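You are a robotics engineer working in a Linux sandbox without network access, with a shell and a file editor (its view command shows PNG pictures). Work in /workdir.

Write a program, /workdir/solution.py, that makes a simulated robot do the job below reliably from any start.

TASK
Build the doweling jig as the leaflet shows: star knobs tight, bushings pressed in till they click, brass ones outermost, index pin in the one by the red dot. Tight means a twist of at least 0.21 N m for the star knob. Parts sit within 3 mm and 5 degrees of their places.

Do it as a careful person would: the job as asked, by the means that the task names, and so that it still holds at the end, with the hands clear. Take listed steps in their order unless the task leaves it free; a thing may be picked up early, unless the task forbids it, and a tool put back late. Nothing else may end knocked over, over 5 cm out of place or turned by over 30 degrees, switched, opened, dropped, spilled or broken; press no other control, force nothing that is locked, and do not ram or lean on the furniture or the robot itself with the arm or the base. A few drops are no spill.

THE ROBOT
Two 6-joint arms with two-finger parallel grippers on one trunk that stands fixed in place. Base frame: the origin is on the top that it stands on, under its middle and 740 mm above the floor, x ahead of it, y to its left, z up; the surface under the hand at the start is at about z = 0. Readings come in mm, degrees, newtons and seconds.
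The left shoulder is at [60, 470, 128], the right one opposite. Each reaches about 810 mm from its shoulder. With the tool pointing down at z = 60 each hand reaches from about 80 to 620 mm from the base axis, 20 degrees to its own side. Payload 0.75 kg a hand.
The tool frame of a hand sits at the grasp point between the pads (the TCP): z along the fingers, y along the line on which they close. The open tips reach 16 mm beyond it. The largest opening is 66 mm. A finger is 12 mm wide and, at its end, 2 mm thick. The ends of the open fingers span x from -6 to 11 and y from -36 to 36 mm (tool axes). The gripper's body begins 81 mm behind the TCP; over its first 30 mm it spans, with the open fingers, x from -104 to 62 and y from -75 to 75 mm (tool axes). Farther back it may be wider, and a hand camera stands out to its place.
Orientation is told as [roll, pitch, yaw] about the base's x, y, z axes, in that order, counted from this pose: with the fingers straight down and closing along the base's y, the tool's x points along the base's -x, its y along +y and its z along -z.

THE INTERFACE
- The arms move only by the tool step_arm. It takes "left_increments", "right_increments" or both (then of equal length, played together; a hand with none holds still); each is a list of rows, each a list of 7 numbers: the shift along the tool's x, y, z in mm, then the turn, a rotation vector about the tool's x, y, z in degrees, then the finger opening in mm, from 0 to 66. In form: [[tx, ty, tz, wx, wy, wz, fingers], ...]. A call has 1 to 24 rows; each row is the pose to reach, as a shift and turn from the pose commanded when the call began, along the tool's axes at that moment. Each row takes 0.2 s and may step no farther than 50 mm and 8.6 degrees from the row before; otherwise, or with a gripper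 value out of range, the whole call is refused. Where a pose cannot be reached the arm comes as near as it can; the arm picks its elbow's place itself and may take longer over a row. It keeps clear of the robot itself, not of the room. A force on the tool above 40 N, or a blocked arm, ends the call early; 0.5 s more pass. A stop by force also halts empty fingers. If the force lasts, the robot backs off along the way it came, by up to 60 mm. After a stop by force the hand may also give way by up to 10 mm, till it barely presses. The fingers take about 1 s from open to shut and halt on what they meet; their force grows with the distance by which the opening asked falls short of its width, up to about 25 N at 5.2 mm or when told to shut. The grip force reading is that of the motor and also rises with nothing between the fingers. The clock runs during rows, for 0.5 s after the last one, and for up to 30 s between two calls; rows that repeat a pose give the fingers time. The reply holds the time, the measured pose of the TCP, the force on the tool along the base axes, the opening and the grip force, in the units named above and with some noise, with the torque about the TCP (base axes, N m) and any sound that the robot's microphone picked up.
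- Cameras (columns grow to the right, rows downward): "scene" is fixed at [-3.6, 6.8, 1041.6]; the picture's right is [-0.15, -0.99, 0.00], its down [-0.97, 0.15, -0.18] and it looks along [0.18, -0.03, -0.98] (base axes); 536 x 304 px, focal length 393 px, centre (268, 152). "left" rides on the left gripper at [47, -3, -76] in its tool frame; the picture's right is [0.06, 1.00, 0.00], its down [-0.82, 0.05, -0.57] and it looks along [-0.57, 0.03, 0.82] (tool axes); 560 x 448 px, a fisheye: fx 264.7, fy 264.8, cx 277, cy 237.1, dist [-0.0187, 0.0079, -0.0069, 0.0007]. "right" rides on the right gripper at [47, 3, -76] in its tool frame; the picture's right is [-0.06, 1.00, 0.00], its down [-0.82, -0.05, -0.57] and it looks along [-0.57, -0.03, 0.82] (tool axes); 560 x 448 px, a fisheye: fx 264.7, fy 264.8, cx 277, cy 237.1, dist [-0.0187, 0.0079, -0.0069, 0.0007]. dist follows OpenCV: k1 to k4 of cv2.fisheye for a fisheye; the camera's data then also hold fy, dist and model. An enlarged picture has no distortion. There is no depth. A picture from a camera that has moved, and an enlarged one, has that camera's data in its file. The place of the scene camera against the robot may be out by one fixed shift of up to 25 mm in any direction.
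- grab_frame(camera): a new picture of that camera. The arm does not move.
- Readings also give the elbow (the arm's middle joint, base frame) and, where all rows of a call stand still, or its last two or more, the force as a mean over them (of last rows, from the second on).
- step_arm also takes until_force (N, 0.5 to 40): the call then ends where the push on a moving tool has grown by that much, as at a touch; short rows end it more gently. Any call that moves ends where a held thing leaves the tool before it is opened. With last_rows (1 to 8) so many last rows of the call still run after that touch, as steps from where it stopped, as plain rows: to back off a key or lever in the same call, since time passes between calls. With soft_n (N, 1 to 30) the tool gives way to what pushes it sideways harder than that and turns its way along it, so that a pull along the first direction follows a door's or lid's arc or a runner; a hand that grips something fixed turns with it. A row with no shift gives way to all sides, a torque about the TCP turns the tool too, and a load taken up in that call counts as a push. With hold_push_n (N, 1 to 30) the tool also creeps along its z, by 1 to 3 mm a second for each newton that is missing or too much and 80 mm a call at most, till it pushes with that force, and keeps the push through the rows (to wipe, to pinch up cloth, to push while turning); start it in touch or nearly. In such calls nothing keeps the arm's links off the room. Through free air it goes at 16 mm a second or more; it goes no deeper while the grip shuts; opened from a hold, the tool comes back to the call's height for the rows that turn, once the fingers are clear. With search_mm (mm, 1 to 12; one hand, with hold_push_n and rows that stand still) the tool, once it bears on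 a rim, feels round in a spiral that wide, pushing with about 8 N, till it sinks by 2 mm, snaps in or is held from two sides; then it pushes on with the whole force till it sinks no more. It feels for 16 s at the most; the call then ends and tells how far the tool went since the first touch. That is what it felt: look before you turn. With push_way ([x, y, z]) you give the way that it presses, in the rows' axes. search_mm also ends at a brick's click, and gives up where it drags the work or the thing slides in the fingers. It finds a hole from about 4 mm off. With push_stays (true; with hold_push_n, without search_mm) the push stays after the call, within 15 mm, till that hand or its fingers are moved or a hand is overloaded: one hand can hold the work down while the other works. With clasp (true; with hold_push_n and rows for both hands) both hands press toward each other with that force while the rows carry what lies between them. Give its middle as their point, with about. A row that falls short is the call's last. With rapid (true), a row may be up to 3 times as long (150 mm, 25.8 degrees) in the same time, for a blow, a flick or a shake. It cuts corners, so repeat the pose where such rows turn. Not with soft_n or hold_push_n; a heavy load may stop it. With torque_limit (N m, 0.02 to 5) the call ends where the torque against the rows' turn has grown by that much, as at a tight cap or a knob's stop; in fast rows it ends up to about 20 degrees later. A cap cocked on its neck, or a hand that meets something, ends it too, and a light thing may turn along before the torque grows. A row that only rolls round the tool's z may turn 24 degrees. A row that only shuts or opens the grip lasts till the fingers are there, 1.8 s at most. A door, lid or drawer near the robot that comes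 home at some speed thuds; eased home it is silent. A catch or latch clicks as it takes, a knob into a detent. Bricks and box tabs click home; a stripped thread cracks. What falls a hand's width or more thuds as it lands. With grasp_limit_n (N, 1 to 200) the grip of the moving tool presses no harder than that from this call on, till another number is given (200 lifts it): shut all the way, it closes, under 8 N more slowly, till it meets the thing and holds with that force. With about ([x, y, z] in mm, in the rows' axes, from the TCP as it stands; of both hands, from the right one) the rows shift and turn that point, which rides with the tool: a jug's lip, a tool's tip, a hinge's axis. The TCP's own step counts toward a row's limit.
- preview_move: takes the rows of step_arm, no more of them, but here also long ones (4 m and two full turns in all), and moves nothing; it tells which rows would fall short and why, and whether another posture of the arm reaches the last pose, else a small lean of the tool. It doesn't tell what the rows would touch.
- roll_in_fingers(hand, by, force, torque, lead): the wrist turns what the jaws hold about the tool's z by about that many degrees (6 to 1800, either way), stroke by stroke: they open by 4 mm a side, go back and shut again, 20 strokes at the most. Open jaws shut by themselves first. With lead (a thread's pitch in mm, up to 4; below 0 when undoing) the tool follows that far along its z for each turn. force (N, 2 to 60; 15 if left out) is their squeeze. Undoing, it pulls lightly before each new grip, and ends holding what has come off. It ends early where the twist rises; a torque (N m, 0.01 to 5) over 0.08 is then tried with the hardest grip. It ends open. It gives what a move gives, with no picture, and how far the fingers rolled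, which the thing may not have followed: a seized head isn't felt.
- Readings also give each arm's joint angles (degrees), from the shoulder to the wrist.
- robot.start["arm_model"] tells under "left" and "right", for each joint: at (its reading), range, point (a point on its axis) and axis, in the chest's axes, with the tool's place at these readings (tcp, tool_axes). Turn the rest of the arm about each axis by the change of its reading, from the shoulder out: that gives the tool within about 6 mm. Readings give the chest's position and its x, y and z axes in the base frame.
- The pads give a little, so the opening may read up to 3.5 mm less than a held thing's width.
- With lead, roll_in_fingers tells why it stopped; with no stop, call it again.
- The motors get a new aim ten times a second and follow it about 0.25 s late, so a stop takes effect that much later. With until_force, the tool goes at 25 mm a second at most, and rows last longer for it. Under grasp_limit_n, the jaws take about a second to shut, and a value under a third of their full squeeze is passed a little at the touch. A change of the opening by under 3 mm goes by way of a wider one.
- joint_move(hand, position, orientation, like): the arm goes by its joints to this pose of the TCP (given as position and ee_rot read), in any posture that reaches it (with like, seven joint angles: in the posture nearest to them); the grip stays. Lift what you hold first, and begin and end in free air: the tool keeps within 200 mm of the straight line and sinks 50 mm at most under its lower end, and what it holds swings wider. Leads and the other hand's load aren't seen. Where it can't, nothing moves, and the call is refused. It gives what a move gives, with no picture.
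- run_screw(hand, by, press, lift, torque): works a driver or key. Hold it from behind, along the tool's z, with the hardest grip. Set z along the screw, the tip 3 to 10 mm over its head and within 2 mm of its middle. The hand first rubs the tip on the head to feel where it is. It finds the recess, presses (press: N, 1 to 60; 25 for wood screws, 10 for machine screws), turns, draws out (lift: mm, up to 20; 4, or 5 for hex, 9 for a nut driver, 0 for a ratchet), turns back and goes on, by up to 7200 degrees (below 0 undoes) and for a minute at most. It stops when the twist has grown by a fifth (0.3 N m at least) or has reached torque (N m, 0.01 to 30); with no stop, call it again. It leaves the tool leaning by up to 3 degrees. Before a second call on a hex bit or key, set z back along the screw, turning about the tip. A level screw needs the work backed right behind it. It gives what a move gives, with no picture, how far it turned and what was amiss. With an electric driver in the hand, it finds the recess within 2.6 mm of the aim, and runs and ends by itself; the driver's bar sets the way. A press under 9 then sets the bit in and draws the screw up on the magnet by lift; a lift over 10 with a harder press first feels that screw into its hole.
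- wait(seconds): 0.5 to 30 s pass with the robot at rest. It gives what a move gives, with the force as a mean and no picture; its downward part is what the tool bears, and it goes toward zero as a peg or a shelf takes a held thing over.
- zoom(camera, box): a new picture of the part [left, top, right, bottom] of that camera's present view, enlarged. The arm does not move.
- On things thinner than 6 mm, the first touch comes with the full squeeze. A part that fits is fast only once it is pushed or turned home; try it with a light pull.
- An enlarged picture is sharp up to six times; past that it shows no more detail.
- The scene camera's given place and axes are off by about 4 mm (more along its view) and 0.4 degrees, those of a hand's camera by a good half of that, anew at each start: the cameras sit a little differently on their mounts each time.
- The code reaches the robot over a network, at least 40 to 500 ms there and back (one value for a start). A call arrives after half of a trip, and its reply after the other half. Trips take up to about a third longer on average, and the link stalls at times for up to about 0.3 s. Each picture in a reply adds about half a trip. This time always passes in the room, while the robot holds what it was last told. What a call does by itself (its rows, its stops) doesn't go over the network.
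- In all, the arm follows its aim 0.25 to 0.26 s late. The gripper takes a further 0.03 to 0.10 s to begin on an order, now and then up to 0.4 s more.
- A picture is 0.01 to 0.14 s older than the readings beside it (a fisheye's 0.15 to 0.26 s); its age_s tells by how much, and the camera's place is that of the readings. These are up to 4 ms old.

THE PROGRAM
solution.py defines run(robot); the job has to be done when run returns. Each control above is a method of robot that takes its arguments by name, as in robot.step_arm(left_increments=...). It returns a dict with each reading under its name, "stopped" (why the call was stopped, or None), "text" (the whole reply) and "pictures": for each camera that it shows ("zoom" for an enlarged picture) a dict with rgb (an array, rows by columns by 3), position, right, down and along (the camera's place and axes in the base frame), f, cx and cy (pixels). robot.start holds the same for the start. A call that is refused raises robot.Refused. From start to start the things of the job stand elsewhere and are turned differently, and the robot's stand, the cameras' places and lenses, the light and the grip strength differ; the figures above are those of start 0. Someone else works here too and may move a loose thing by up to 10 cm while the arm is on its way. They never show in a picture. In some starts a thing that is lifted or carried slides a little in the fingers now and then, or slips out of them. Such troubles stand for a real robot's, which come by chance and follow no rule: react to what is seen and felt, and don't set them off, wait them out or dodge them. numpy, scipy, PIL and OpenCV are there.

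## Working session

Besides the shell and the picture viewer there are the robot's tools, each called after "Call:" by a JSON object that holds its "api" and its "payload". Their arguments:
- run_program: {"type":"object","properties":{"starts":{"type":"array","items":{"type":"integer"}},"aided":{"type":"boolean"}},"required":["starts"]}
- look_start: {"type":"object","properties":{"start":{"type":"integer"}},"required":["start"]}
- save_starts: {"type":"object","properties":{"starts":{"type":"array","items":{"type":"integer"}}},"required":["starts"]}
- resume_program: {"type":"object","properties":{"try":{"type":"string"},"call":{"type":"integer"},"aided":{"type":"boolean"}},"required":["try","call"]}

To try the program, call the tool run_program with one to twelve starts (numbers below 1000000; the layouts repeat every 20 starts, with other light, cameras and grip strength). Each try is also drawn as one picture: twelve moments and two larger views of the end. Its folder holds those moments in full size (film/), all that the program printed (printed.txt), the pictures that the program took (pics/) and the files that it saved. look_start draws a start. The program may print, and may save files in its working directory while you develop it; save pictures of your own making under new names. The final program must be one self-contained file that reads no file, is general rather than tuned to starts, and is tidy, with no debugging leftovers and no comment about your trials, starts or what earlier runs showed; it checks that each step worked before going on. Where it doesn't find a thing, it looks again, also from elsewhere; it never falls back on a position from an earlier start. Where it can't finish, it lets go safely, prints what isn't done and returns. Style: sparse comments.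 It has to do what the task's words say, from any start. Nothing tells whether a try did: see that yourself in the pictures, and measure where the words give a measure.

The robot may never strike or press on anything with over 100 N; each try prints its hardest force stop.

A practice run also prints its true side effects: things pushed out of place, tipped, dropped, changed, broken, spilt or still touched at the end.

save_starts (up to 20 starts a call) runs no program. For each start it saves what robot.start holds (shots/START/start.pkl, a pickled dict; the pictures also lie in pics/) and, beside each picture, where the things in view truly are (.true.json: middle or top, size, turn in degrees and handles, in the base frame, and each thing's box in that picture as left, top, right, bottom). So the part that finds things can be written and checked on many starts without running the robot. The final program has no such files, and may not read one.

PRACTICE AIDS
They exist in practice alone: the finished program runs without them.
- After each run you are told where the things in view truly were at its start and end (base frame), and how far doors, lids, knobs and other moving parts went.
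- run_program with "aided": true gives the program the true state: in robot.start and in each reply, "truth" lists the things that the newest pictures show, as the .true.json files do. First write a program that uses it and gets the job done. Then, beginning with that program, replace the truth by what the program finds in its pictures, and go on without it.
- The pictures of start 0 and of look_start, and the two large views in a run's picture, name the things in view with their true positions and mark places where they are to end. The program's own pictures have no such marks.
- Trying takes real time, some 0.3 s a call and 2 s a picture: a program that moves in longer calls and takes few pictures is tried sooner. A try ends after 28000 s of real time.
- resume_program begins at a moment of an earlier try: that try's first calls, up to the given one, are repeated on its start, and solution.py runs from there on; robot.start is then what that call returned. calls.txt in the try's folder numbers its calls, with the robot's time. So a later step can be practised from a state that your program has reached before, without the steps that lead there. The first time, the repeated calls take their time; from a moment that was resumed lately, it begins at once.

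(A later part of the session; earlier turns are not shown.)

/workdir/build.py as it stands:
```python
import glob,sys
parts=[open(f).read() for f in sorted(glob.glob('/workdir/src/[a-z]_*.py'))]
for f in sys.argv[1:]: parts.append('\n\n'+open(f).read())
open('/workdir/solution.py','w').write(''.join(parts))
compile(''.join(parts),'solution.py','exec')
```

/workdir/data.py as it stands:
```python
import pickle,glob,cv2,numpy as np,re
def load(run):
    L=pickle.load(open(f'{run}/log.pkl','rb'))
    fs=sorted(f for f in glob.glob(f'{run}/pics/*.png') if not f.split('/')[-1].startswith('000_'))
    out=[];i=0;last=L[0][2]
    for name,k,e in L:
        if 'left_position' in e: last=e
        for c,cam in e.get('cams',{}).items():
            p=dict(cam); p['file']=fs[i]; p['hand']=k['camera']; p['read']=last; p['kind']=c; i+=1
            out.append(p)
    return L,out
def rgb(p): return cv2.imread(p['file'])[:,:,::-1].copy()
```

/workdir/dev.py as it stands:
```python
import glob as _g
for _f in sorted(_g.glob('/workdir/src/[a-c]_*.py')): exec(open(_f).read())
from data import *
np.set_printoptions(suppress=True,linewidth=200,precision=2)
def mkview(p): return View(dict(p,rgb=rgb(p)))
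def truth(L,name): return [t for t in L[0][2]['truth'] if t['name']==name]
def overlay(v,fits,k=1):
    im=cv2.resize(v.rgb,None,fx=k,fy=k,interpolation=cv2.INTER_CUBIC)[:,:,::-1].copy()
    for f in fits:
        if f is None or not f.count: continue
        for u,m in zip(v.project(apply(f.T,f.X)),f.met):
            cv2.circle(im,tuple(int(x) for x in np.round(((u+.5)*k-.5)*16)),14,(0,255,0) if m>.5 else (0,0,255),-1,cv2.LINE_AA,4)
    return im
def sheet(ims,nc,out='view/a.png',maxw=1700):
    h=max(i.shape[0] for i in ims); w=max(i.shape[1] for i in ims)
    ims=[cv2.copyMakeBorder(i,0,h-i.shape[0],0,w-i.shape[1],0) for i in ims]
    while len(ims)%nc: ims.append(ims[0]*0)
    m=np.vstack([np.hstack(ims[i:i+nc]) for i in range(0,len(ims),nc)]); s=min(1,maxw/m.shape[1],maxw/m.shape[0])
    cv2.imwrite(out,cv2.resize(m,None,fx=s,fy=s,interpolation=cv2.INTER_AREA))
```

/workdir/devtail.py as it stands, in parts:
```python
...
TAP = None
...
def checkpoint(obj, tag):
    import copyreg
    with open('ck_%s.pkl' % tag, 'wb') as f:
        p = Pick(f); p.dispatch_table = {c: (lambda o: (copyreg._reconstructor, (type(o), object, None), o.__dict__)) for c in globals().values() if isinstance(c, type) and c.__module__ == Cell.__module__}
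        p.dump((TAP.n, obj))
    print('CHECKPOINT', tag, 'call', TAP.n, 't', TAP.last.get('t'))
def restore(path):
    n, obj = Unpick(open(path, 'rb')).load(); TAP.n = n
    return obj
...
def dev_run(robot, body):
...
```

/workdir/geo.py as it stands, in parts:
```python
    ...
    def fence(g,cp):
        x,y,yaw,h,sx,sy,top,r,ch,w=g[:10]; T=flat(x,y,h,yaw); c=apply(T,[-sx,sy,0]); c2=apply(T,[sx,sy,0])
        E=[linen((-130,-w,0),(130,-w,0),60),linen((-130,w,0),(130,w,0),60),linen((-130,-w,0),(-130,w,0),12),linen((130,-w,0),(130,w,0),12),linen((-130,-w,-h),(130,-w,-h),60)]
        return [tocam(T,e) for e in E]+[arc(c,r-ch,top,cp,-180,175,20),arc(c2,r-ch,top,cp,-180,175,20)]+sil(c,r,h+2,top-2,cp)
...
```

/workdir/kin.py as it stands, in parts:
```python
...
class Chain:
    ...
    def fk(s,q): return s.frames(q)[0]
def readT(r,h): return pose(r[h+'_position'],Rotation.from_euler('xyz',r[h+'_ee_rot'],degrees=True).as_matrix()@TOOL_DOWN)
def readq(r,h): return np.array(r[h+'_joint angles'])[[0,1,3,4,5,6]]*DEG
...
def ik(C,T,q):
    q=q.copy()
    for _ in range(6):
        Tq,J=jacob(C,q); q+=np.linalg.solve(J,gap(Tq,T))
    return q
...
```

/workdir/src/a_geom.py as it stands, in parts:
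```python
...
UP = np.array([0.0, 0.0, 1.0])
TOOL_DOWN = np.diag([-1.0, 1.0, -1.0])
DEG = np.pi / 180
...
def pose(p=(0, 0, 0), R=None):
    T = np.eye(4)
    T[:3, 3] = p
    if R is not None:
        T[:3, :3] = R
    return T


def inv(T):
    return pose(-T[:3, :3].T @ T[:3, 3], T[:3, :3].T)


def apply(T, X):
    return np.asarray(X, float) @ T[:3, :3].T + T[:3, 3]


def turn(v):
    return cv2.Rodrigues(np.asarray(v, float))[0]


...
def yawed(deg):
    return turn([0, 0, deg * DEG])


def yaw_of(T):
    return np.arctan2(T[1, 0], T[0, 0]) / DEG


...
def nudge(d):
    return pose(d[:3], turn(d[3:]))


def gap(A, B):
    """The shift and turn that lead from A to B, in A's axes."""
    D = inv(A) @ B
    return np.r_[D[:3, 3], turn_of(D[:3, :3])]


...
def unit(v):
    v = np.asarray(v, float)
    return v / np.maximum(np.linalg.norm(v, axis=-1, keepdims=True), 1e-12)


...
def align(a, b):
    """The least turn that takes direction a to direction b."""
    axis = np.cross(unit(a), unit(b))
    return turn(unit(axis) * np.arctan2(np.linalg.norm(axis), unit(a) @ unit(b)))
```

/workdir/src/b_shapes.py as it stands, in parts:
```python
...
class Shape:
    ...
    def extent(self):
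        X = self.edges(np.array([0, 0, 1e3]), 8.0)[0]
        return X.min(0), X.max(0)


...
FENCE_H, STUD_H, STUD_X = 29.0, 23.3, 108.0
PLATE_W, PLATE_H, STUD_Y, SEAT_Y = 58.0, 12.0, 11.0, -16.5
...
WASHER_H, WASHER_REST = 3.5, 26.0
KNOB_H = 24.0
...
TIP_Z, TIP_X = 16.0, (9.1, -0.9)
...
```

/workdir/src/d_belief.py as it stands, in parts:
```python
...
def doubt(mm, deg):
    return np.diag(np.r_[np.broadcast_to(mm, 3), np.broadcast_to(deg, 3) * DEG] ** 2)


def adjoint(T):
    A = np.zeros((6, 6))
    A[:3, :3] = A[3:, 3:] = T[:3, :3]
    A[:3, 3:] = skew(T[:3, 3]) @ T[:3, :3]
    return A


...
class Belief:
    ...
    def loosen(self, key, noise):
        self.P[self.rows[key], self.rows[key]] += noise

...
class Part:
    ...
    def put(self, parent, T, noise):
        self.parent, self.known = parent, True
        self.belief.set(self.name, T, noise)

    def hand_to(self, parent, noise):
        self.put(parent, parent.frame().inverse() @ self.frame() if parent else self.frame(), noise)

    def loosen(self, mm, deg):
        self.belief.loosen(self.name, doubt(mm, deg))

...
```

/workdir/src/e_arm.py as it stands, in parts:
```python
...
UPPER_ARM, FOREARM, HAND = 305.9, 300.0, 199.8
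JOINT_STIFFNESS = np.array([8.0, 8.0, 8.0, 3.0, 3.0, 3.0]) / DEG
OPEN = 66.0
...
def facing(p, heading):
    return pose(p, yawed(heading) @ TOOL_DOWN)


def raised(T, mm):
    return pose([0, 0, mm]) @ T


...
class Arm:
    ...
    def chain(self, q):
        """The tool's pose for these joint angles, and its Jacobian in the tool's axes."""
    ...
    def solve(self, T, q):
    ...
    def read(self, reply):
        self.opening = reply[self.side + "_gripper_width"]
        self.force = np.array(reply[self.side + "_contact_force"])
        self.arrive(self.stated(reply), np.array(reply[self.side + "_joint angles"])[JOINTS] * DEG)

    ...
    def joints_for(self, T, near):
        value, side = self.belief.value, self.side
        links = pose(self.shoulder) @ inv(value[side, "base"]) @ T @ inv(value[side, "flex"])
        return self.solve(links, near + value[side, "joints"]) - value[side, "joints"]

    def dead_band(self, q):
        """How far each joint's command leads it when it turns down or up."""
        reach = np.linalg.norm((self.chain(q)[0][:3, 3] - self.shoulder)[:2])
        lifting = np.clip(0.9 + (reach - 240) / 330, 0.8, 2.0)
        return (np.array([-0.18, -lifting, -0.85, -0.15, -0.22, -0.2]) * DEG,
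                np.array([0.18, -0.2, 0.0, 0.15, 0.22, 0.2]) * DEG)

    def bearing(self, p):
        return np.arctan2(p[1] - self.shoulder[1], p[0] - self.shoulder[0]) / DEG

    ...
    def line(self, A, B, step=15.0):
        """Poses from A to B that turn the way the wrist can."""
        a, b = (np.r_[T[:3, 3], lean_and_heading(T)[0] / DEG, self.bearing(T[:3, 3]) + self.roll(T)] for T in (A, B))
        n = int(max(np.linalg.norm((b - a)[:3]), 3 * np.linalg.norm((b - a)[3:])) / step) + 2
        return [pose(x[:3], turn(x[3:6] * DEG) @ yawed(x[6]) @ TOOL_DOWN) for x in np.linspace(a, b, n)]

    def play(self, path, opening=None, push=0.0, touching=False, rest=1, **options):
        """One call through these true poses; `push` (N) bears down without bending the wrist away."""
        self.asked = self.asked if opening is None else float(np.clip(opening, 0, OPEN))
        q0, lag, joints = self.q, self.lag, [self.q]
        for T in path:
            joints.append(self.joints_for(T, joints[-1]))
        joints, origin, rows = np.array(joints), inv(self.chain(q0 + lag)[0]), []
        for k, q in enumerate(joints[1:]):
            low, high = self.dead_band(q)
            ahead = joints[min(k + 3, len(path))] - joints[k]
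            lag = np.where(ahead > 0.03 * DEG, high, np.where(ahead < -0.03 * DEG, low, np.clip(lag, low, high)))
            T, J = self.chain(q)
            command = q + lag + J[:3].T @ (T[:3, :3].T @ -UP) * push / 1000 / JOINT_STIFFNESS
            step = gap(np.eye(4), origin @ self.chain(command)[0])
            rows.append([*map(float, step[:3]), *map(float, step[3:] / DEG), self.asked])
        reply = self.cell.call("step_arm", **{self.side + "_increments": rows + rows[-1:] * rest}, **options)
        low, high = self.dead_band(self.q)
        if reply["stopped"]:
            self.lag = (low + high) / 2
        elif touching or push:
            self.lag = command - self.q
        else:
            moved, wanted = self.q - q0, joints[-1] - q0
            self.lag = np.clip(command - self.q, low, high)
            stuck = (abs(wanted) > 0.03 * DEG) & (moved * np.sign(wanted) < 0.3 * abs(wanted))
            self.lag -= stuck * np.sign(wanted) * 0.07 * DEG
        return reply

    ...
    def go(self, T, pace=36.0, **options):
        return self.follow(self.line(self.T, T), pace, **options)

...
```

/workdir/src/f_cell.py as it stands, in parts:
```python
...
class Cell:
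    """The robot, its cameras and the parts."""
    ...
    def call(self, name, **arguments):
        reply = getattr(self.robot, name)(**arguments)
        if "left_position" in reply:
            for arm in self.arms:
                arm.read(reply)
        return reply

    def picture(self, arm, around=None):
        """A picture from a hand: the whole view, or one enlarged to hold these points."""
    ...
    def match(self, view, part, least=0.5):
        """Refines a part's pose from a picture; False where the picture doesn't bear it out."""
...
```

View /workdir/view/a.png

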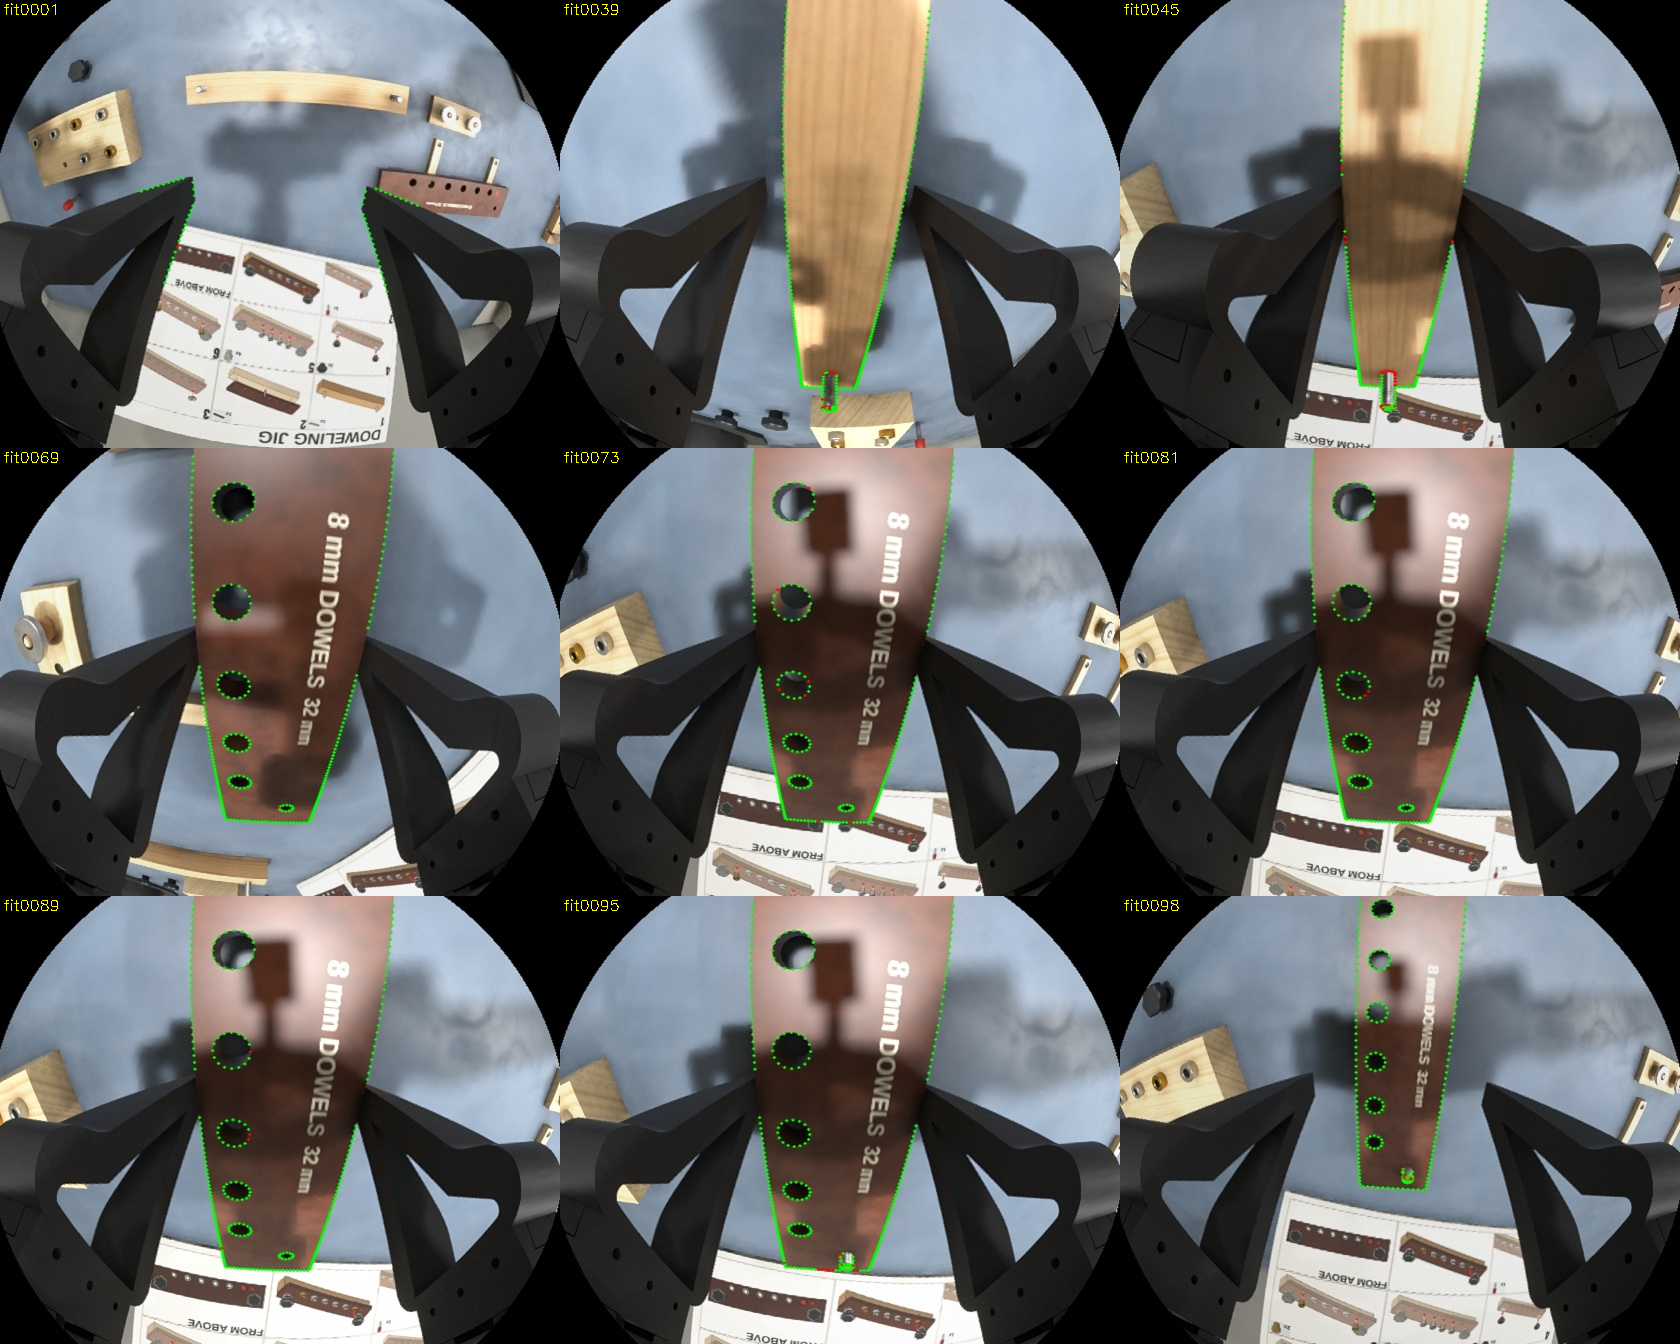

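```bash
cd /workdir; cat > lag4.py <<'E'
from dev import *
from kin import Chain,ik,readq,readT,gravity
import sys
L=pickle.load(open(sys.argv[1]+'/log.pkl','rb')); st=L[0][2]; h=sys.argv[2]; a,b=int(sys.argv[3]),int(sys.argv[4])
am=st.get('arm_model') or pickle.load(open('shots/0/start.pkl','rb'))['arm_model']
C=Chain(am[h],np.array([0,0,128.])); qp=ik(C,readT(st,h),readq(st,h)); cmd=C.fk(qp+np.array([0,-1,-.45,0,0,0])*DEG); cp=qp
for i,(n,k,e) in enumerate(L):
    if n=='step_arm' and h+'_increments' in k:
        r=np.array(k[h+'_increments'][-1],float); cmd=cmd@nudge(np.r_[r[:3],r[3:6]*DEG])
    elif n!='wait': continue
    q=ik(C,readT(e,h),readq(e,h)); qc=ik(C,cmd,q)
    if e['stopped']: cmd=readT(e,h)
    f=lambda v:' '.join('%6.2f'%x for x in v/DEG)
    if a<=i<=b: print('%3d dc'%i,f(qc-cp),'| dq',f(q-qp),'| lag',f(qc-q),e[h+'_contact_force'])
    qp=q; cp=qc
E
python lag4.py runs/007_start12 left 26 95
```

```text
 26 dc  50.02  43.37 -35.48  -0.13  -6.53 -37.22 | dq  49.52  42.73 -35.46   0.12  -6.12 -37.22 | lag   0.14  -0.48  -0.79   0.01  -0.12  -0.01 [-5.0, 12.0, -1.6]
 28 dc  -0.41   2.38   4.21  -0.60  -6.16   0.33 | dq  -0.14   2.18   3.66  -0.49  -6.12   0.23 | lag  -0.14  -0.28  -0.24  -0.10  -0.16   0.09 [0.7, -2.1, 3.6]
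 30 dc   0.31   0.95   1.14  -0.03  -2.06   0.01 | dq   0.01   1.03   0.94  -0.03  -1.97  -0.24 | lag   0.17  -0.36  -0.03  -0.10  -0.25   0.34 [0.5, -1.4, 4.4]
 31 dc   0.16   0.06  -0.84   0.25   0.44   0.30 | dq   0.04   0.16  -0.06   0.28   0.11   0.32 | lag   0.29  -0.46  -0.81  -0.13   0.08   0.32 [-1.9, 5.3, 0.0]
 32 dc   0.06  -1.36  -0.59  -0.31   0.12  -0.02 | dq   0.21  -0.06  -0.40  -0.43   0.09   0.09 | lag   0.13  -1.76  -1.00  -0.01   0.10   0.22 [0.7, 1.4, -5.9]
 33 dc  -0.36  -0.04  -0.12   0.30   0.03  -0.38 | dq  -0.18   0.01  -0.17   0.29   0.05  -0.30 | lag  -0.05  -1.81  -0.95   0.01   0.08   0.14 [-0.5, 0.1, -5.7]
 34 dc   0.01   2.29   1.60  -0.31  -2.25   0.41 | dq  -0.03   0.96   0.62  -0.30  -2.00   0.54 | lag  -0.01  -0.48   0.03   0.00  -0.16   0.01 [1.3, -2.3, 4.6]
 35 dc   0.34   0.04   0.20   0.30   0.44  -0.40 | dq   0.18   0.02   0.36   0.39   0.08  -0.30 | lag   0.15  -0.45  -0.14  -0.09   0.19  -0.09 [-0.4, 1.0, 2.4]
 36 dc  -0.36   0.02  -0.85  -0.30   0.08  -0.04 | dq  -0.18   0.16  -0.30  -0.13   0.41  -0.13 | lag  -0.03  -0.60  -0.68  -0.26  -0.14  -0.01 [-5.1, 10.9, 0.5]
 37 dc   0.36  -1.35   0.85  -0.01  -0.44   0.40 | dq   0.15  -0.08   0.30  -0.08  -0.58   0.19 | lag   0.19  -1.87  -0.14  -0.19  -0.00   0.21 [5.1, -13.9, -2.3]
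 38 dc  -0.36  -0.07  -0.85   0.30   0.44  -0.40 | dq  -0.04  -0.04  -0.30   0.02   0.56  -0.16 | lag  -0.13  -1.90  -0.69   0.09  -0.12  -0.04 [2.2, -3.9, -4.3]
 40 dc   0.00   0.00  -0.00   0.00   0.00   0.00 | dq  -0.02  -0.02  -0.05  -0.13  -0.19  -0.06 | lag  -0.11  -1.88  -0.64   0.21   0.07   0.03 [1.5, -1.9, -0.8]
 42 dc   0.02  -2.47  -2.31   0.02   4.95  -0.02 | dq   0.02  -2.11  -1.69   0.10   4.47   0.10 | lag  -0.11  -2.24  -1.26   0.13   0.55  -0.09 [0.6, -1.8, -10.2]
 44 dc   1.91  11.10 -16.79  -0.39   6.65  88.64 | dq   1.59   9.41 -16.84  -0.19   6.94  88.21 | lag   0.21  -0.55  -1.20  -0.08   0.26   0.34 [-7.0, 15.1, -3.0]
 46 dc  -0.00   1.97   1.94   0.28  -2.99   0.07 | dq   0.07   2.03   1.04   0.10  -2.57   0.10 | lag   0.14  -0.60  -0.30   0.10  -0.16   0.30 [0.6, -2.9, 2.6]
 47 dc  -0.36   0.02  -0.85   0.05  -0.08  -0.02 | dq  -0.09   0.19  -0.20   0.09  -0.17   0.08 | lag  -0.12  -0.77  -0.95   0.07  -0.07   0.21 [-3.3, 6.6, -0.7]
 48 dc   0.36  -1.51   0.85  -0.30   0.44  -0.38 | dq   0.11  -0.05   0.24  -0.17   0.39  -0.24 | lag   0.13  -2.23  -0.34  -0.07  -0.02   0.07 [6.4, -15.5, -4.5]
 49 dc  -0.36  -0.20  -0.85   0.30  -0.44   0.40 | dq  -0.08   0.02  -0.55   0.21  -0.15   0.05 | lag  -0.15  -2.45  -0.64   0.02  -0.31   0.42 [0.0, 0.1, -7.6]
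 50 dc   0.02  -0.21   0.85  -0.30  -0.14   0.10 | dq  -0.06  -0.09   0.16  -0.01  -0.29   0.25 | lag  -0.07  -2.57   0.05  -0.27  -0.16   0.27 [6.9, -18.3, -6.1]
 51 dc   0.33   2.06   0.80  -0.15  -1.14  -0.39 | dq   0.07   0.11   0.88  -0.21  -1.08  -0.33 | lag   0.18  -0.62  -0.03  -0.21  -0.22   0.21 [1.1, -0.8, 3.2]
 52 dc   0.00  -0.00   0.00   0.00   0.00   0.00 | dq   0.04  -0.01   0.07  -0.10  -0.09   0.07 | lag   0.15  -0.61  -0.09  -0.11  -0.13   0.14 [2.1, -5.7, -0.2]
 53 dc   0.06  -5.52  -6.35   0.20   9.50  -0.28 | dq   0.04  -4.10  -5.16   0.04   8.81  -0.30 | lag   0.17  -2.03  -1.28   0.05   0.57   0.16 [1.4, -0.5, -7.1]
 55 dc   0.03  -1.52  -4.07   0.01   5.08  -0.26 | dq   0.04  -1.41  -4.39   0.05   5.49  -0.31 | lag   0.16  -2.13  -0.96   0.00   0.16   0.21 [0.9, -1.0, -7.1]
 56 dc -38.84 -31.75  46.74   1.05 -13.55 -124.50 | dq -38.58 -32.40  45.76   1.04 -13.29 -123.91 | lag  -0.10  -1.48   0.03   0.01  -0.11  -0.38 [10.3, -6.0, 0.2]
 58 dc   0.17   7.40   8.07  -0.87 -14.30   0.26 | dq   0.13   6.21   8.06  -1.11 -14.19   0.31 | lag  -0.06  -0.29   0.04   0.25  -0.21  -0.42 [1.9, -0.4, 5.0]
 60 dc   0.14   1.99   0.98   0.16  -2.29  -0.49 | dq   0.06   1.91   1.10   0.26  -2.59  -0.73 | lag   0.02  -0.21  -0.07   0.15   0.08  -0.18 [2.1, -0.6, 5.4]
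 61 dc   0.20   0.13  -0.85  -0.01   0.44   0.73 | dq   0.13   0.36  -0.19   0.08   0.51   0.48 | lag   0.09  -0.44  -0.73   0.06   0.01   0.06 [-5.8, 2.9, 0.2]
 62 dc  -0.00  -1.01  -0.11  -0.28  -0.44   0.24 | dq   0.15   0.02  -0.23  -0.25  -0.13   0.29 | lag  -0.05  -1.46  -0.61   0.02  -0.29   0.01 [-0.5, 0.6, -6.1]
 63 dc  -0.36  -0.31   0.85   0.30  -0.05  -0.40 | dq  -0.13  -0.22   0.18   0.01  -0.33  -0.14 | lag  -0.28  -1.56   0.05   0.31  -0.01  -0.25 [9.5, -5.9, -2.0]
 64 dc  -0.02  -0.03  -0.85   0.22   0.44   0.40 | dq  -0.02  -0.00  -0.11   0.20   0.37   0.06 | lag  -0.28  -1.59  -0.68   0.33   0.06   0.09 [-1.9, 0.8, -7.5]
 65 dc   0.00   2.46   1.74  -0.31  -2.88   0.04 | dq  -0.06   1.26   0.89  -0.12  -2.46   0.25 | lag  -0.23  -0.40   0.16   0.14  -0.37  -0.12 [1.9, -1.5, 4.6]
 66 dc   0.36   0.26   0.05   0.30  -0.07  -0.40 | dq  -0.03   0.17   0.06   0.40  -0.09  -0.58 | lag   0.17  -0.31   0.15   0.04  -0.35   0.06 [2.5, -1.9, 4.3]
 68 dc  -0.00  -0.00   0.00   0.00  -0.00  -0.00 | dq   0.08  -0.00   0.10  -0.17  -0.13   0.29 | lag   0.09  -0.31   0.05   0.21  -0.22  -0.23 [0.4, 1.8, 6.1]
 70 dc   0.12  -8.60  -7.43   0.01  14.61   0.04 | dq   0.14  -7.14  -6.35   0.06  14.13   0.01 | lag   0.06  -1.77  -1.03   0.17   0.26  -0.20 [1.0, -0.6, -9.9]
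 72 dc  38.89  33.98 -50.27  -1.03  16.96 125.01 | dq  38.77  32.69 -49.87  -0.73  16.70 124.39 | lag   0.18  -0.48  -1.43  -0.14   0.53   0.42 [-6.4, 17.7, -5.7]
 74 dc  -0.38   1.43   3.08   0.37  -4.26   0.32 | dq  -0.07   1.57   1.87   0.21  -3.66   0.59 | lag  -0.13  -0.61  -0.21   0.03  -0.07   0.16 [0.1, -1.3, 2.1]
 76 dc  -0.13   0.14   0.68   0.17  -0.70  -0.38 | dq  -0.13   0.46   0.43   0.11  -0.41  -0.24 | lag  -0.13  -0.94   0.04   0.09  -0.37   0.02 [0.9, -2.1, 1.6]
 77 dc  -0.01  -1.55   0.18   0.08  -0.24   0.02 | dq  -0.05   0.03   0.32   0.22  -0.36  -0.09 | lag  -0.09  -2.51  -0.10  -0.05  -0.25   0.13 [5.5, -12.5, -4.8]
 78 dc   0.36  -0.39  -0.85  -0.31   0.44   0.39 | dq   0.17  -0.09  -0.30  -0.36   0.46   0.23 | lag   0.11  -2.81  -0.64  -0.01  -0.27   0.28 [0.7, -1.3, -9.3]
 79 dc  -0.36  -0.30   0.85   0.31  -0.44  -0.40 | dq  -0.13  -0.70   0.67   0.17  -0.87  -0.16 | lag  -0.12  -2.41  -0.46   0.13   0.16   0.04 [9.7, -22.1, -3.0]
 80 dc   0.00   1.54  -0.85   0.05   0.54   0.40 | dq   0.00  -0.00  -0.29   0.07   0.65   0.38 | lag  -0.12  -0.87  -1.02   0.11   0.05   0.06 [-5.8, 15.6, -5.1]
 82 dc  -0.00   0.55  -0.05   0.02  -0.65  -0.40 | dq   0.04   0.26  -0.20  -0.00  -0.83   0.04 | lag  -0.16  -0.57  -0.87   0.13   0.22  -0.39 [-3.4, 9.5, 0.0]
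 83 dc  -0.03   0.26   0.85  -0.04   0.55  -0.45 | dq  -0.07   0.43   0.08   0.02   0.68  -0.58 | lag  -0.12  -0.74  -0.11   0.07   0.10  -0.26 [0.7, -1.9, 1.2]
 84 dc   0.36  -1.55  -0.00  -0.24  -0.45   0.40 | dq   0.06   0.04   0.06  -0.05  -0.23   0.18 | lag   0.18  -2.33  -0.17  -0.12  -0.12  -0.04 [7.3, -15.9, -2.4]
 85 dc  -0.02  -0.28  -0.84   0.01   0.44   0.01 | dq   0.02  -0.07  -0.01  -0.00   0.08  -0.08 | lag   0.13  -2.53  -1.01  -0.11   0.24   0.05 [-0.6, 0.0, -9.1]
 86 dc  -0.34  -0.13  -0.14   0.01   0.03   0.10 | dq  -0.07  -0.03  -0.39   0.00   0.42  -0.08 | lag  -0.14  -2.63  -0.75  -0.09  -0.15   0.23 [-0.1, 0.0, -8.6]
 87 dc   0.03   1.52   1.17   0.01  -0.91   0.25 | dq  -0.03  -0.02   0.49   0.03  -0.77   0.28 | lag  -0.08  -1.09  -0.07  -0.12  -0.29   0.20 [1.8, -6.3, 2.2]
 88 dc   0.33   0.15   0.31  -0.02  -0.47  -0.39 | dq   0.06  -0.01   0.75  -0.02  -0.97  -0.12 | lag   0.19  -0.93  -0.51  -0.12   0.22  -0.08 [2.7, -6.7, 1.5]
 90 dc  -0.02   0.14   0.54  -0.02  -0.75   0.03 | dq   0.02  -0.00   0.34  -0.02  -0.56  -0.07 | lag   0.15  -0.79  -0.32  -0.13   0.03   0.01 [1.8, -4.2, 2.2]
 91 dc  -0.36   0.39   0.68   0.01  -1.07   0.38 | dq  -0.10   0.22   0.74   0.04  -1.05   0.11 | lag  -0.10  -0.62  -0.38  -0.15   0.01   0.29 [0.9, -3.2, 3.1]
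 93 dc   0.35   0.25   0.77   0.01  -1.06  -0.44 | dq   0.15   0.32   0.53  -0.15  -1.03   0.01 | lag   0.09  -0.70  -0.14   0.01  -0.02  -0.17 [1.0, -1.6, 1.9]
 94 dc  -0.37   0.31   0.43   0.31  -0.74  -0.00 | dq  -0.16   0.25   0.39   0.36  -0.71  -0.25 | lag  -0.11  -0.64  -0.10  -0.05  -0.05   0.08 [0.8, -2.4, 3.3]
```

```bash
cd /workdir; cat > exp2.py <<'E'
def body(robot):
    c = Cell(robot); R = c.right
    R.go(facing([250, -30, 100], 30), rest=3)
    mode = int(round(robot.start['right_position'][0] * 10)) % 1000
    rng = np.random.default_rng(0)
    cmd = R.q + R.lag
    def step(d, n):
        nonlocal cmd
        o = inv(R.chain(cmd)[0]); rows = []
        for k in range(1, n + 1):
            g = gap(np.eye(4), o @ R.chain(cmd + d * k / n)[0]); rows.append([*map(float, g[:3]), *map(float, g[3:] / DEG), 66.])
        cmd = cmd + d; T0 = R.chain(R.q)[0]; q0 = R.q
        c.call('step_arm', right_increments=rows + rows[-1:])
        T1, J = R.chain(R.q); g = gap(T0, T1); j = abs(d).argmax()
        est = g[5] / J[5, 5] if j == 5 else g[:3] @ J[:3, j] / (J[:3, j] @ J[:3, j])
        return est / DEG, np.linalg.norm(g[:3] - J[:3, j] * est)
    for j, s, n in ((4, .1, 12), (3, .1, 12), (0, .06, 12), (2, .14, 12), (1, .2, 14)):
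        for sign in (1, -1):
            out = np.array([step(np.eye(6)[j] * s * sign * DEG, 1) for _ in range(n)])
            print('j', j, 'step', s * sign, out[:, 0], 'off %.2f' % out[:, 1].mean())
    for j in (4, 3):
        for n in (1, 3):
            for size in (.3, .45, .6):
                print('j', j, 'rows', n, 'size', size, np.array([step(np.eye(6)[j] * size * sg * DEG, n)[0] for sg in (1, -1, 1, -1)]))
def run(robot): dev_run(robot, body)
E
python build.py devtail.py exp2.py
```

```text
(no output)
```

Call:
{"api": "run_program", "payload": {"starts": [12,4]}}

```text
start 12: the program ran to its end; ended at 199 s after 173 calls; force stops 0; side effects: none; picture: runs/008_start12/film.png
truly, at the start (base frame, mm): beech jig fence middle [246.0, 57.0, 26.0], turned -87.0 degrees; drilled jig plate middle [357.0, 307.0, 16.0], turned -86.0 degrees; index pin middle [407.0, -295.0, 24.0], turned 108.0 degrees; thick washer middle [240.0, 305.0, 24.0], turned -90.0 degrees; thick washer middle [240.0, 255.0, 24.0], turned -90.0 degrees; brass drill bushing middle [323.0, -181.0, 35.0], turned -81.0 degrees; steel drill bushing middle [272.0, -189.0, 35.0], turned -81.0 degrees; steel drill bushing middle [294.0, -337.0, 35.0], turned -81.0 degrees; steel drill bushing middle [331.0, -231.0, 35.0], turned -81.0 degrees; steel drill bushing middle [287.0, -288.0, 35.0], turned -81.0 degrees; brass drill bushing middle [279.0, -238.0, 35.0], turned -81.0 degrees; star knob middle [202.0, -248.0, 12.0], turned 129.0 degrees; star knob middle [127.0, -293.0, 12.0], turned 125.0 degrees; bushing block middle [309.0, -259.0, 18.0], turned -81.0 degrees; leaflet middle [578.0, 45.0, 133.0], turned -101.0 degrees
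truly, at the end (base frame, mm): beech jig fence middle [246.0, 57.0, 26.0], turned -87.0 degrees; drilled jig plate middle [357.0, 307.0, 16.0], turned -86.0 degrees; index pin middle [407.0, -295.0, 24.0], turned 108.0 degrees; thick washer middle [240.0, 305.0, 24.0], turned -90.0 degrees; thick washer middle [240.0, 255.0, 24.0], turned -90.0 degrees; brass drill bushing middle [323.0, -181.0, 35.0], turned -81.0 degrees; steel drill bushing middle [272.0, -189.0, 35.0], turned -81.0 degrees; steel drill bushing middle [294.0, -337.0, 35.0], turned -81.0 degrees; steel drill bushing middle [331.0, -231.0, 35.0], turned -81.0 degrees; steel drill bushing middle [287.0, -288.0, 35.0], turned -81.0 degrees; brass drill bushing middle [279.0, -238.0, 35.0], turned -81.0 degrees; star knob middle [202.0, -248.0, 12.0], turned 129.0 degrees; star knob middle [127.0, -293.0, 12.0], turned 125.0 degrees; bushing block middle [309.0, -259.0, 18.0], turned -81.0 degrees; leaflet middle [578.0, 45.0, 133.0], turned -101.0 degrees
j 4 step 0.1 [-0.29 -0.04 -0.03  0.22 -0.01 -0.03  0.04  0.01  0.21 -0.    0.46 -0.01] off 0.17
j 4 step -0.1 [-0.03  0.   -0.   -0.03 -0.1   0.   -0.71  0.04 -0.   -0.   -0.   -0.04] off 0.09
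j 3 step 0.1 [ 0.    0.13  0.01  0.    0.01  0.    0.01  0.51  0.    0.01 -0.    0.29] off 0.16
j 3 step -0.1 [-0.    0.01 -0.   -0.25 -0.01 -0.    0.    0.   -0.29  0.   -0.   -0.27] off 0.13
j 0 step 0.06 [ 0.01  0.03 -0.    0.03  0.08  0.01  0.    0.01  0.    0.29  0.01  0.17] off 0.11
j 0 step -0.06 [-0.    0.    0.   -0.01  0.   -0.   -0.08 -0.03  0.   -0.24 -0.03 -0.03] off 0.05
j 2 step 0.14 [0.03 0.05 0.08 0.02 0.13 0.08 0.3  0.11 0.04 0.04 0.52 0.22] off 0.31
j 2 step -0.14 [ 0.01 -0.04 -0.14 -0.   -0.04 -0.21 -0.09 -0.03 -0.03 -0.34 -0.34 -0.03] off 0.31
j 1 step 0.2 [-0.01 -0.   -0.    0.22  0.06  0.1   0.31  0.46  0.03  0.02  0.3   0.02  0.15  0.18] off 0.42
j 1 step -0.2 [ 0.13 -0.01 -0.    0.01 -0.03 -0.02  0.   -0.02 -0.02 -0.08 -0.48 -0.02 -0.13 -0.08] off 0.48
j 4 rows 1 size 0.3 [-0.02  0.    0.1   0.  ]
j 4 rows 1 size 0.45 [ 0.03 -0.01 -0.02 -0.06]
j 4 rows 1 size 0.6 [ 0.25  0.   -0.01 -0.17]
j 4 rows 3 size 0.3 [-0.    0.05 -0.06  0.01]
j 4 rows 3 size 0.45 [0.   0.   0.04 0.  ]
j 4 rows 3 size 0.6 [ 0.44 -0.42  0.4  -0.04]
j 3 rows 1 size 0.3 [ 0.04 -0.03  0.1  -0.03]
j 3 rows 1 size 0.45 [ 0.1  -0.04  0.1  -0.25]
j 3 rows 1 size 0.6 [ 0.1   0.    0.39 -0.38]
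j 3 rows 3 size 0.3 [ 0.   -0.01  0.01 -0.01]
j 3 rows 3 size 0.45 [ 0.1  -0.22  0.12 -0.01]
j 3 rows 3 size 0.6 [ 0.03  0.    0.   -0.01]
calls 173 sim 199 s real 148 s cpu 1 s

start 4: the program ran to its end; ended at 225 s after 173 calls; force stops 0; side effects: none; picture: runs/008_start4/film.png
truly, at the start (base frame, mm): beech jig fence middle [191.0, 17.0, 26.0], turned -112.0 degrees; drilled jig plate middle [287.0, 370.0, 13.0], turned -77.0 degrees; index pin middle [328.0, -264.0, 24.0], turned -19.0 degrees; thick washer middle [140.0, 305.0, 24.0], turned -90.0 degrees; thick washer middle [140.0, 255.0, 24.0], turned -90.0 degrees; brass drill bushing middle [240.0, -160.0, 35.0], turned -89.0 degrees; steel drill bushing middle [188.0, -160.0, 35.0], turned -89.0 degrees; steel drill bushing middle [189.0, -310.0, 35.0], turned -89.0 degrees; steel drill bushing middle [240.0, -210.0, 35.0], turned -89.0 degrees; steel drill bushing middle [189.0, -260.0, 35.0], turned -89.0 degrees; brass drill bushing middle [188.0, -210.0, 35.0], turned -89.0 degrees; star knob middle [65.0, -129.0, 12.0], turned -166.0 degrees; star knob middle [92.0, -262.0, 12.0], turned -144.0 degrees; small primed panel middle [290.0, 750.0, 78.0], turned -90.0 degrees; bushing block middle [214.0, -235.0, 18.0], turned -89.0 degrees; small primed panel middle [220.0, 750.0, 78.0], turned -90.0 degrees
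truly, at the end (base frame, mm): beech jig fence middle [191.0, 17.0, 26.0], turned -112.0 degrees; drilled jig plate middle [287.0, 370.0, 13.0], turned -77.0 degrees; index pin middle [328.0, -264.0, 24.0], turned -19.0 degrees; thick washer middle [140.0, 305.0, 24.0], turned -90.0 degrees; thick washer middle [140.0, 255.0, 24.0], turned -90.0 degrees; brass drill bushing middle [240.0, -160.0, 35.0], turned -89.0 degrees; steel drill bushing middle [188.0, -160.0, 35.0], turned -89.0 degrees; steel drill bushing middle [189.0, -310.0, 35.0], turned -89.0 degrees; steel drill bushing middle [240.0, -210.0, 35.0], turned -89.0 degrees; steel drill bushing middle [189.0, -260.0, 35.0], turned -89.0 degrees; brass drill bushing middle [188.0, -210.0, 35.0], turned -89.0 degrees; star knob middle [65.0, -129.0, 12.0], turned -166.0 degrees; star knob middle [92.0, -262.0, 12.0], turned -144.0 degrees; leaflet middle [448.0, -4.0, 133.0], turned -95.0 degrees; bushing block middle [214.0, -235.0, 18.0], turned -89.0 degrees; small primed panel middle [290.0, 750.0, 78.0], turned -90.0 degrees
j 4 step 0.1 [-0.06  0.   -0.03 -0.   -0.01  0.03  0.65 -0.06 -0.03  0.01 -0.    0.04] off 0.14
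j 4 step -0.1 [ 0.06 -0.   -0.03  0.06 -0.14 -0.04 -0.05 -0.35 -0.13 -0.01 -0.18 -0.03] off 0.12
j 3 step 0.1 [-0.02  0.01  0.01 -0.02  0.57  0.   -0.   -0.    0.01 -0.    0.65  0.01] off 0.22
j 3 step -0.1 [-0.   -0.01 -0.   -0.24 -0.   -0.01 -0.27 -0.01 -0.25 -0.   -0.04 -0.23] off 0.15
j 0 step 0.06 [-0.    0.01  0.    0.05  0.06  0.    0.05  0.05  0.06  0.02  0.07  0.06] off 0.26
j 0 step -0.06 [ 0.    0.    0.   -0.   -0.   -0.12 -0.11 -0.01 -0.03 -0.12 -0.   -0.  ] off 0.19
j 2 step 0.14 [0.04 0.09 0.03 0.29 0.02 0.04 0.12 0.12 0.02 0.19 0.42 0.06] off 0.22
j 2 step -0.14 [ 0.02  0.06 -0.23 -0.04 -0.17 -0.04 -0.19 -0.15 -0.2  -0.   -0.03  0.  ] off 0.40
j 1 step 0.2 [-0.03  0.    0.02  0.07  0.17  0.15  0.06  0.26  0.41  0.35  0.09  0.04  0.29  0.15] off 0.40
j 1 step -0.2 [ 0.08 -0.01 -0.01 -0.02 -0.01 -0.   -0.03 -0.06 -0.05 -0.43 -0.05 -0.16 -0.09 -0.41] off 0.55
j 4 rows 1 size 0.3 [ 0.2  -0.13  0.2  -0.31]
j 4 rows 1 size 0.45 [ 0.28  0.13 -0.02  0.01]
j 4 rows 1 size 0.6 [ 0.45 -0.23 -0.02 -0.48]
j 4 rows 3 size 0.3 [ 0.47 -0.09 -0.08 -0.05]
j 4 rows 3 size 0.45 [-0.01 -0.12 -0.05 -0.28]
j 4 rows 3 size 0.6 [ 0.54 -0.3  -0.01  0.09]
j 3 rows 1 size 0.3 [ 0.15  0.    0.03 -0.  ]
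j 3 rows 1 size 0.45 [-0.01  0.01 -0.01  0.04]
j 3 rows 1 size 0.6 [ 0.58 -0.29  0.07 -0.21]
j 3 rows 3 size 0.3 [-0.01  0.   -0.01  0.  ]
j 3 rows 3 size 0.45 [ 0.07 -0.25  0.07  0.  ]
j 3 rows 3 size 0.6 [ 0.59 -0.57  0.04 -0.18]
calls 173 sim 225 s real 159 s cpu 1 s
```

```bash
cd /workdir; python - <<'E'
s=open('src/e_arm.py').read()
a=s.index("    def dead_band"); b=s.index("    def bearing")
s=s[:a]+'''    def dead_band(self, q):
        """How far each joint's command leads it when it turns down or up."""
        reach = np.linalg.norm((self.chain(q)[0][:3, 3] - self.shoulder)[:2])
        lifting = np.clip(1.0 + (reach - 240) / 270, 0.9, 2.3)
        return (np.array([-0.14, -lifting, -0.9, -0.13, -0.15, -0.17]) * DEG,
                np.array([0.14, -0.3, 0.0, 0.13, 0.15, 0.17]) * DEG)

'''+s[b:]
a=s.index("    def play")
s=s[:a]+'''    def play(self, joints, opening=None, push=0.0, touching=False, rest=1, **options):
        """One call through these joint angles; `push` (N) bears down without bending the wrist away."""
        self.asked = self.asked if opening is None else float(np.clip(opening, 0, OPEN))
        joints, lag = np.array([self.q, *joints]), self.lag
        origin, rows, way = inv(self.chain(self.q + lag)[0]), [], np.zeros(6)
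        for k, q in enumerate(joints[1:], 1):
            low, high = self.dead_band(q)
            change = q - joints[k - 1]
            change = np.where(abs(change) > 0.04 * DEG, change, joints[-1] - joints[k - 1])
            way = np.where(abs(change) > 0.06 * DEG, np.sign(change), way)
            lag = np.where(way > 0, high, np.where(way < 0, low, np.clip(lag, low, high)))
            T, J = self.chain(q)
            command = q + lag + J[:3].T @ (T[:3, :3].T @ -UP) * push / 1000 / JOINT_STIFFNESS
            step = gap(np.eye(4), origin @ self.chain(command)[0])
            rows.append([*map(float, step[:3]), *map(float, step[3:] / DEG), self.asked])
        reply = self.cell.call("step_arm", **{self.side + "_increments": rows + rows[-1:] * rest}, **options)
        self.lag = command - self.q
        if reply["stopped"] or "hold_push_n" in options:
            self.lag = np.mean(self.dead_band(self.q), 0)
        elif not touching and not push:
            moved = (way != 0) & (np.ptp(joints, axis=0) > 0.3 * DEG)
            self.lag += moved * np.array([0.4, 0.7, 0.7, 0.4, 0.4, 0.4]) * (lag - self.lag)
        return reply

    def follow(self, path, pace=36.0, **options):
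        """Along a path at `pace` mm a row at the most, easing in and out."""
        steps = np.array([gap(A, B) for A, B in zip(path, path[1:])])
        rows = np.maximum(np.linalg.norm(steps[:, :3], axis=1) / pace, np.linalg.norm(steps[:, 3:], axis=1) / (7 * DEG))
        marks = np.r_[0, np.cumsum(rows + 1e-9)]
        calls = int(marks[-1] / 19.5) + 1
        for begin in np.arange(calls) * marks[-1] / calls:
            n = int(np.ceil(marks[-1] / calls + min(2, 2 * marks[-1])))
            speed = np.minimum(1, np.minimum(np.arange(1, n + 1), np.arange(n, 0, -1)) / 3)
            joints = [self.q]
            for x in np.interp(begin + np.cumsum(speed) / speed.sum() * marks[-1] / calls, marks, range(len(path))):
                i = min(int(x), len(steps) - 1)
                joints.append(self.joints_for(path[i] @ nudge(steps[i] * (x - i)), joints[-1]))
            reply = self.play(joints[1:], **options)
            if reply["stopped"]:
                break
        return reply

    def go(self, T, pace=36.0, **options):
        return self.follow(self.line(self.T, T), pace, **options)

    def short_of(self, T, mm):
        """The pose from which the shoulder alone lowers the tool onto T."""
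        axis = np.cross(UP, unit((T[:3, 3] - self.shoulder) * [1, 1, 0]))
        R = turn(-axis * mm / np.linalg.norm((T[:3, 3] - self.shoulder)[:2]))
        return pose(self.shoulder - R @ self.shoulder, R) @ T

    def to_go(self, T, tip):
        """The turns of shoulder and wrist that bring a point of the tool to where it lies at T."""
        joints = [1, 3, 4, 5]
        J = (adjoint(pose(-np.asarray(tip, float))) @ self.chain(self.q)[1])[[0, 1, 2, 5]][:, joints]
        change = np.zeros(6)
        change[joints] = np.linalg.solve(J, gap(self.T @ pose(tip), T @ pose(tip))[[0, 1, 2, 5]])
        return change

    def aim(self, T, tip, mm=0.35, deg=3.0, tries=5):
        """Sets the wrist so that the shoulder alone leads to T. The joints stick, so small turns take a run-up."""
        for attempt in range(tries + 1):
            change = self.to_go(T, tip) * [0, 0, 0, 1, 1, 1]
            change *= abs(change) > np.r_[np.full(5, mm / (HAND + tip[2])), deg * DEG]
            if not change.any() or attempt == tries:
                return not change.any()
            back = np.sign(change) * np.maximum(0.7 * DEG - abs(change), 0)
            self.play([self.q - back] * 2 * bool(back.any()) + [self.q + (change - back) / 2, self.q + change])

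    def dip(self, T, tip, **options):
        change = self.to_go(T, tip) * [0, 1, 0, 0, 0, 0]
        n = int(abs(change[1]) / (0.25 * DEG)) + 1
        return self.play([self.q + change * k / n for k in range(1, n + 1)][-20:], **options)

    def fingers(self, opening):
        self.asked = float(np.clip(opening, 0, OPEN))
        return self.cell.call("step_arm", **{self.side + "_increments": [[0.0] * 6 + [self.asked]] * 2})
'''
open('src/e_arm.py','w').write(s)
E
cat > exphelp.py <<'E'
def corners(part):
    lo, hi = part.shape.extent()
    return apply(part.T, [[x, y, z] for x in (lo[0], hi[0]) for y in (lo[1], hi[1]) for z in (lo[2], hi[2])])
def grip_of(depth, x=3.5): return pose([x, 0, TIP_Z - depth], TOOL_DOWN)
def poised(grip, point, target, axis, heading):
    R = yawed(heading) @ TOOL_DOWN
    R = align(R @ grip[:3, 2], axis) @ R
    return pose(target - R @ apply(grip, point), R)
def ball(p, r): return np.array(p) + r * np.vstack([np.eye(3), -np.eye(3)])
def report(arm, T, tip, tag):
    d = apply(arm.T, tip) - apply(T, tip); print(' ', '#%d' % TAP.n, tag, d, gap(T, arm.T)[3:] / DEG, 'F', arm.force, 'w', arm.opening)
def aim(arm, T, tip, **k):
    n = TAP.n; ok = arm.aim(T, tip, **k); print('  aim', ok, TAP.n - n, arm.to_go(T, tip)[3:] / DEG)
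def pick(c, arm, part, depth, heading, opening, x=3.5, also=()):
    grip = grip_of(depth, x); tip = np.array([0, 0, TIP_Z])
    goal = lambda: poised(grip, [0, 0, 0], part.T[:3, 3], part.T[:3, 2], heading)
    if arm.T[2, 3] < 110: arm.go(raised(arm.T, 112 - arm.T[2, 3]))
    arm.go(raised(goal(), 110 - goal()[2, 3]), opening=opening)
    arm.go(raised(goal(), depth + 15), rest=2)
    if also:
        v = c.picture(arm)
        for p in also: c.match(v, p)
    part.loosen([1, 1, .1], 0)
    c.match(c.picture(arm, corners(part)), part)
    arm.go(arm.short_of(goal(), 5), 12); aim(arm, goal(), tip, mm=.6); arm.dip(goal(), tip); report(arm, goal(), tip, 'grasp')
    c.match(c.picture(arm, corners(part)), part)
    arm.fingers(0); report(arm, goal(), tip, 'shut')
    part.hand_to(arm, doubt([.5, 1, .3], [1, 1, 2])); arm.held = part
    c.match(c.picture(arm, corners(part)), part); print('  grip', gap(grip, part.local)[:3], gap(grip, part.local)[3:] / DEG)
    arm.go(raised(arm.T, 40), 8, touching=False); part.loosen([.3, .3, .5], [1, 2, 1])
    arm.go(raised(arm.T, 125 - arm.T[2, 3]), rest=2)
    c.match(c.picture(arm, corners(part)), part); print('  grip', gap(grip, part.local)[:3], gap(grip, part.local)[3:] / DEG, arm.opening)
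def hover(c, arm, part, length, target, heading, watch):
    goal = lambda h=0: raised(poised(part.local, [0, 0, -length], target()[:3, 3], target()[:3, 2], heading), h)
    tip = lambda: apply(part.local, [0, 0, -length])
    arm.go(raised(goal(), 125 - goal()[2, 3]))
    arm.go(goal(22), rest=2)
    v = c.picture(arm)
    for p in watch: c.match(v, p)
    arm.go(arm.short_of(goal(), 5), 12, rest=2); part.loosen([.1, .1, .1], [.2, .5, .2])
    v = c.picture(arm, np.vstack([corners(part), ball(target()[:3, 3], 20)]))
    for p in (part, *watch): c.match(v, p)
    aim(arm, goal(), tip()); report(arm, goal(), tip(), 'hover')
    return goal, tip
E
cat > exp3.py <<'E'
def body(robot):
    c = restore('/workdir/runs/007_start12/ck_plate.pkl'); L, R = c.left, c.right
    for w, x in zip(c.washers, (STUD_X, -STUD_X)):
        pick(c, L, w, 5, 0, 34)
        stud = lambda: c.fence.T @ pose([x, 0, STUD_H])
        goal, tip = hover(c, L, w, WASHER_H, stud, -90, (c.plate, c.fence))
        L.dip(goal(-4), tip(), touching=True); report(L, goal(), tip(), 'dip')
        w.loosen([.3, .1, .3], [1, 3, 1]); c.match(c.picture(L, corners(w)), w)
        L.go(goal(-8), 3, touching=True); report(L, goal(), tip(), 'down')
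        L.fingers(34); L.held = None; w.put(c.fence, pose([x, 0, PLATE_H + WASHER_H]), doubt([.3, .3, .3], .3))
        L.go(raised(L.T, 25), 12, rest=2); c.match(c.picture(L, corners(w)), w)
    L.go(raised(L.T, 60)); L.go(facing([280, 330, 170], 0))
    checkpoint(c, 'washers')
    k = c.knobs[0]; x = STUD_X
    h = yaw_of(k.T) % 60
    pick(c, R, k, 16, h, 46, x=0)
    stud = lambda: c.fence.T @ pose([x, 0, STUD_H])
    goal, tip = hover(c, R, k, KNOB_H, stud, 58, (c.plate, c.fence))
    checkpoint(c, 'knob_over')
    R.dip(goal(-3), tip(), touching=True); report(R, goal(), tip(), 'dip')
    k.loosen([.3, .1, .3], [1, 3, 1]); c.match(c.picture(R, corners(k)), k)
    R.go(goal(-6), 3, touching=True); report(R, goal(), tip(), 'down')
    checkpoint(c, 'knob_on')
    for i in range(2):
        r = c.call('roll_in_fingers', hand='right', by=720, force=20, torque=0.3, lead=1.25); print(r['text']); report(R, goal(), tip(), 'rolled')
        c.picture(R)
def run(robot): dev_run(robot, body)
E
python build.py devtail.py exphelp.py exp3.py; tail -3 runs/007_start12/calls.txt | cut -c1-200
```

```text
96 154.0 s step_arm
97 155.8 s step_arm
98 156.0 s grab_frame
```

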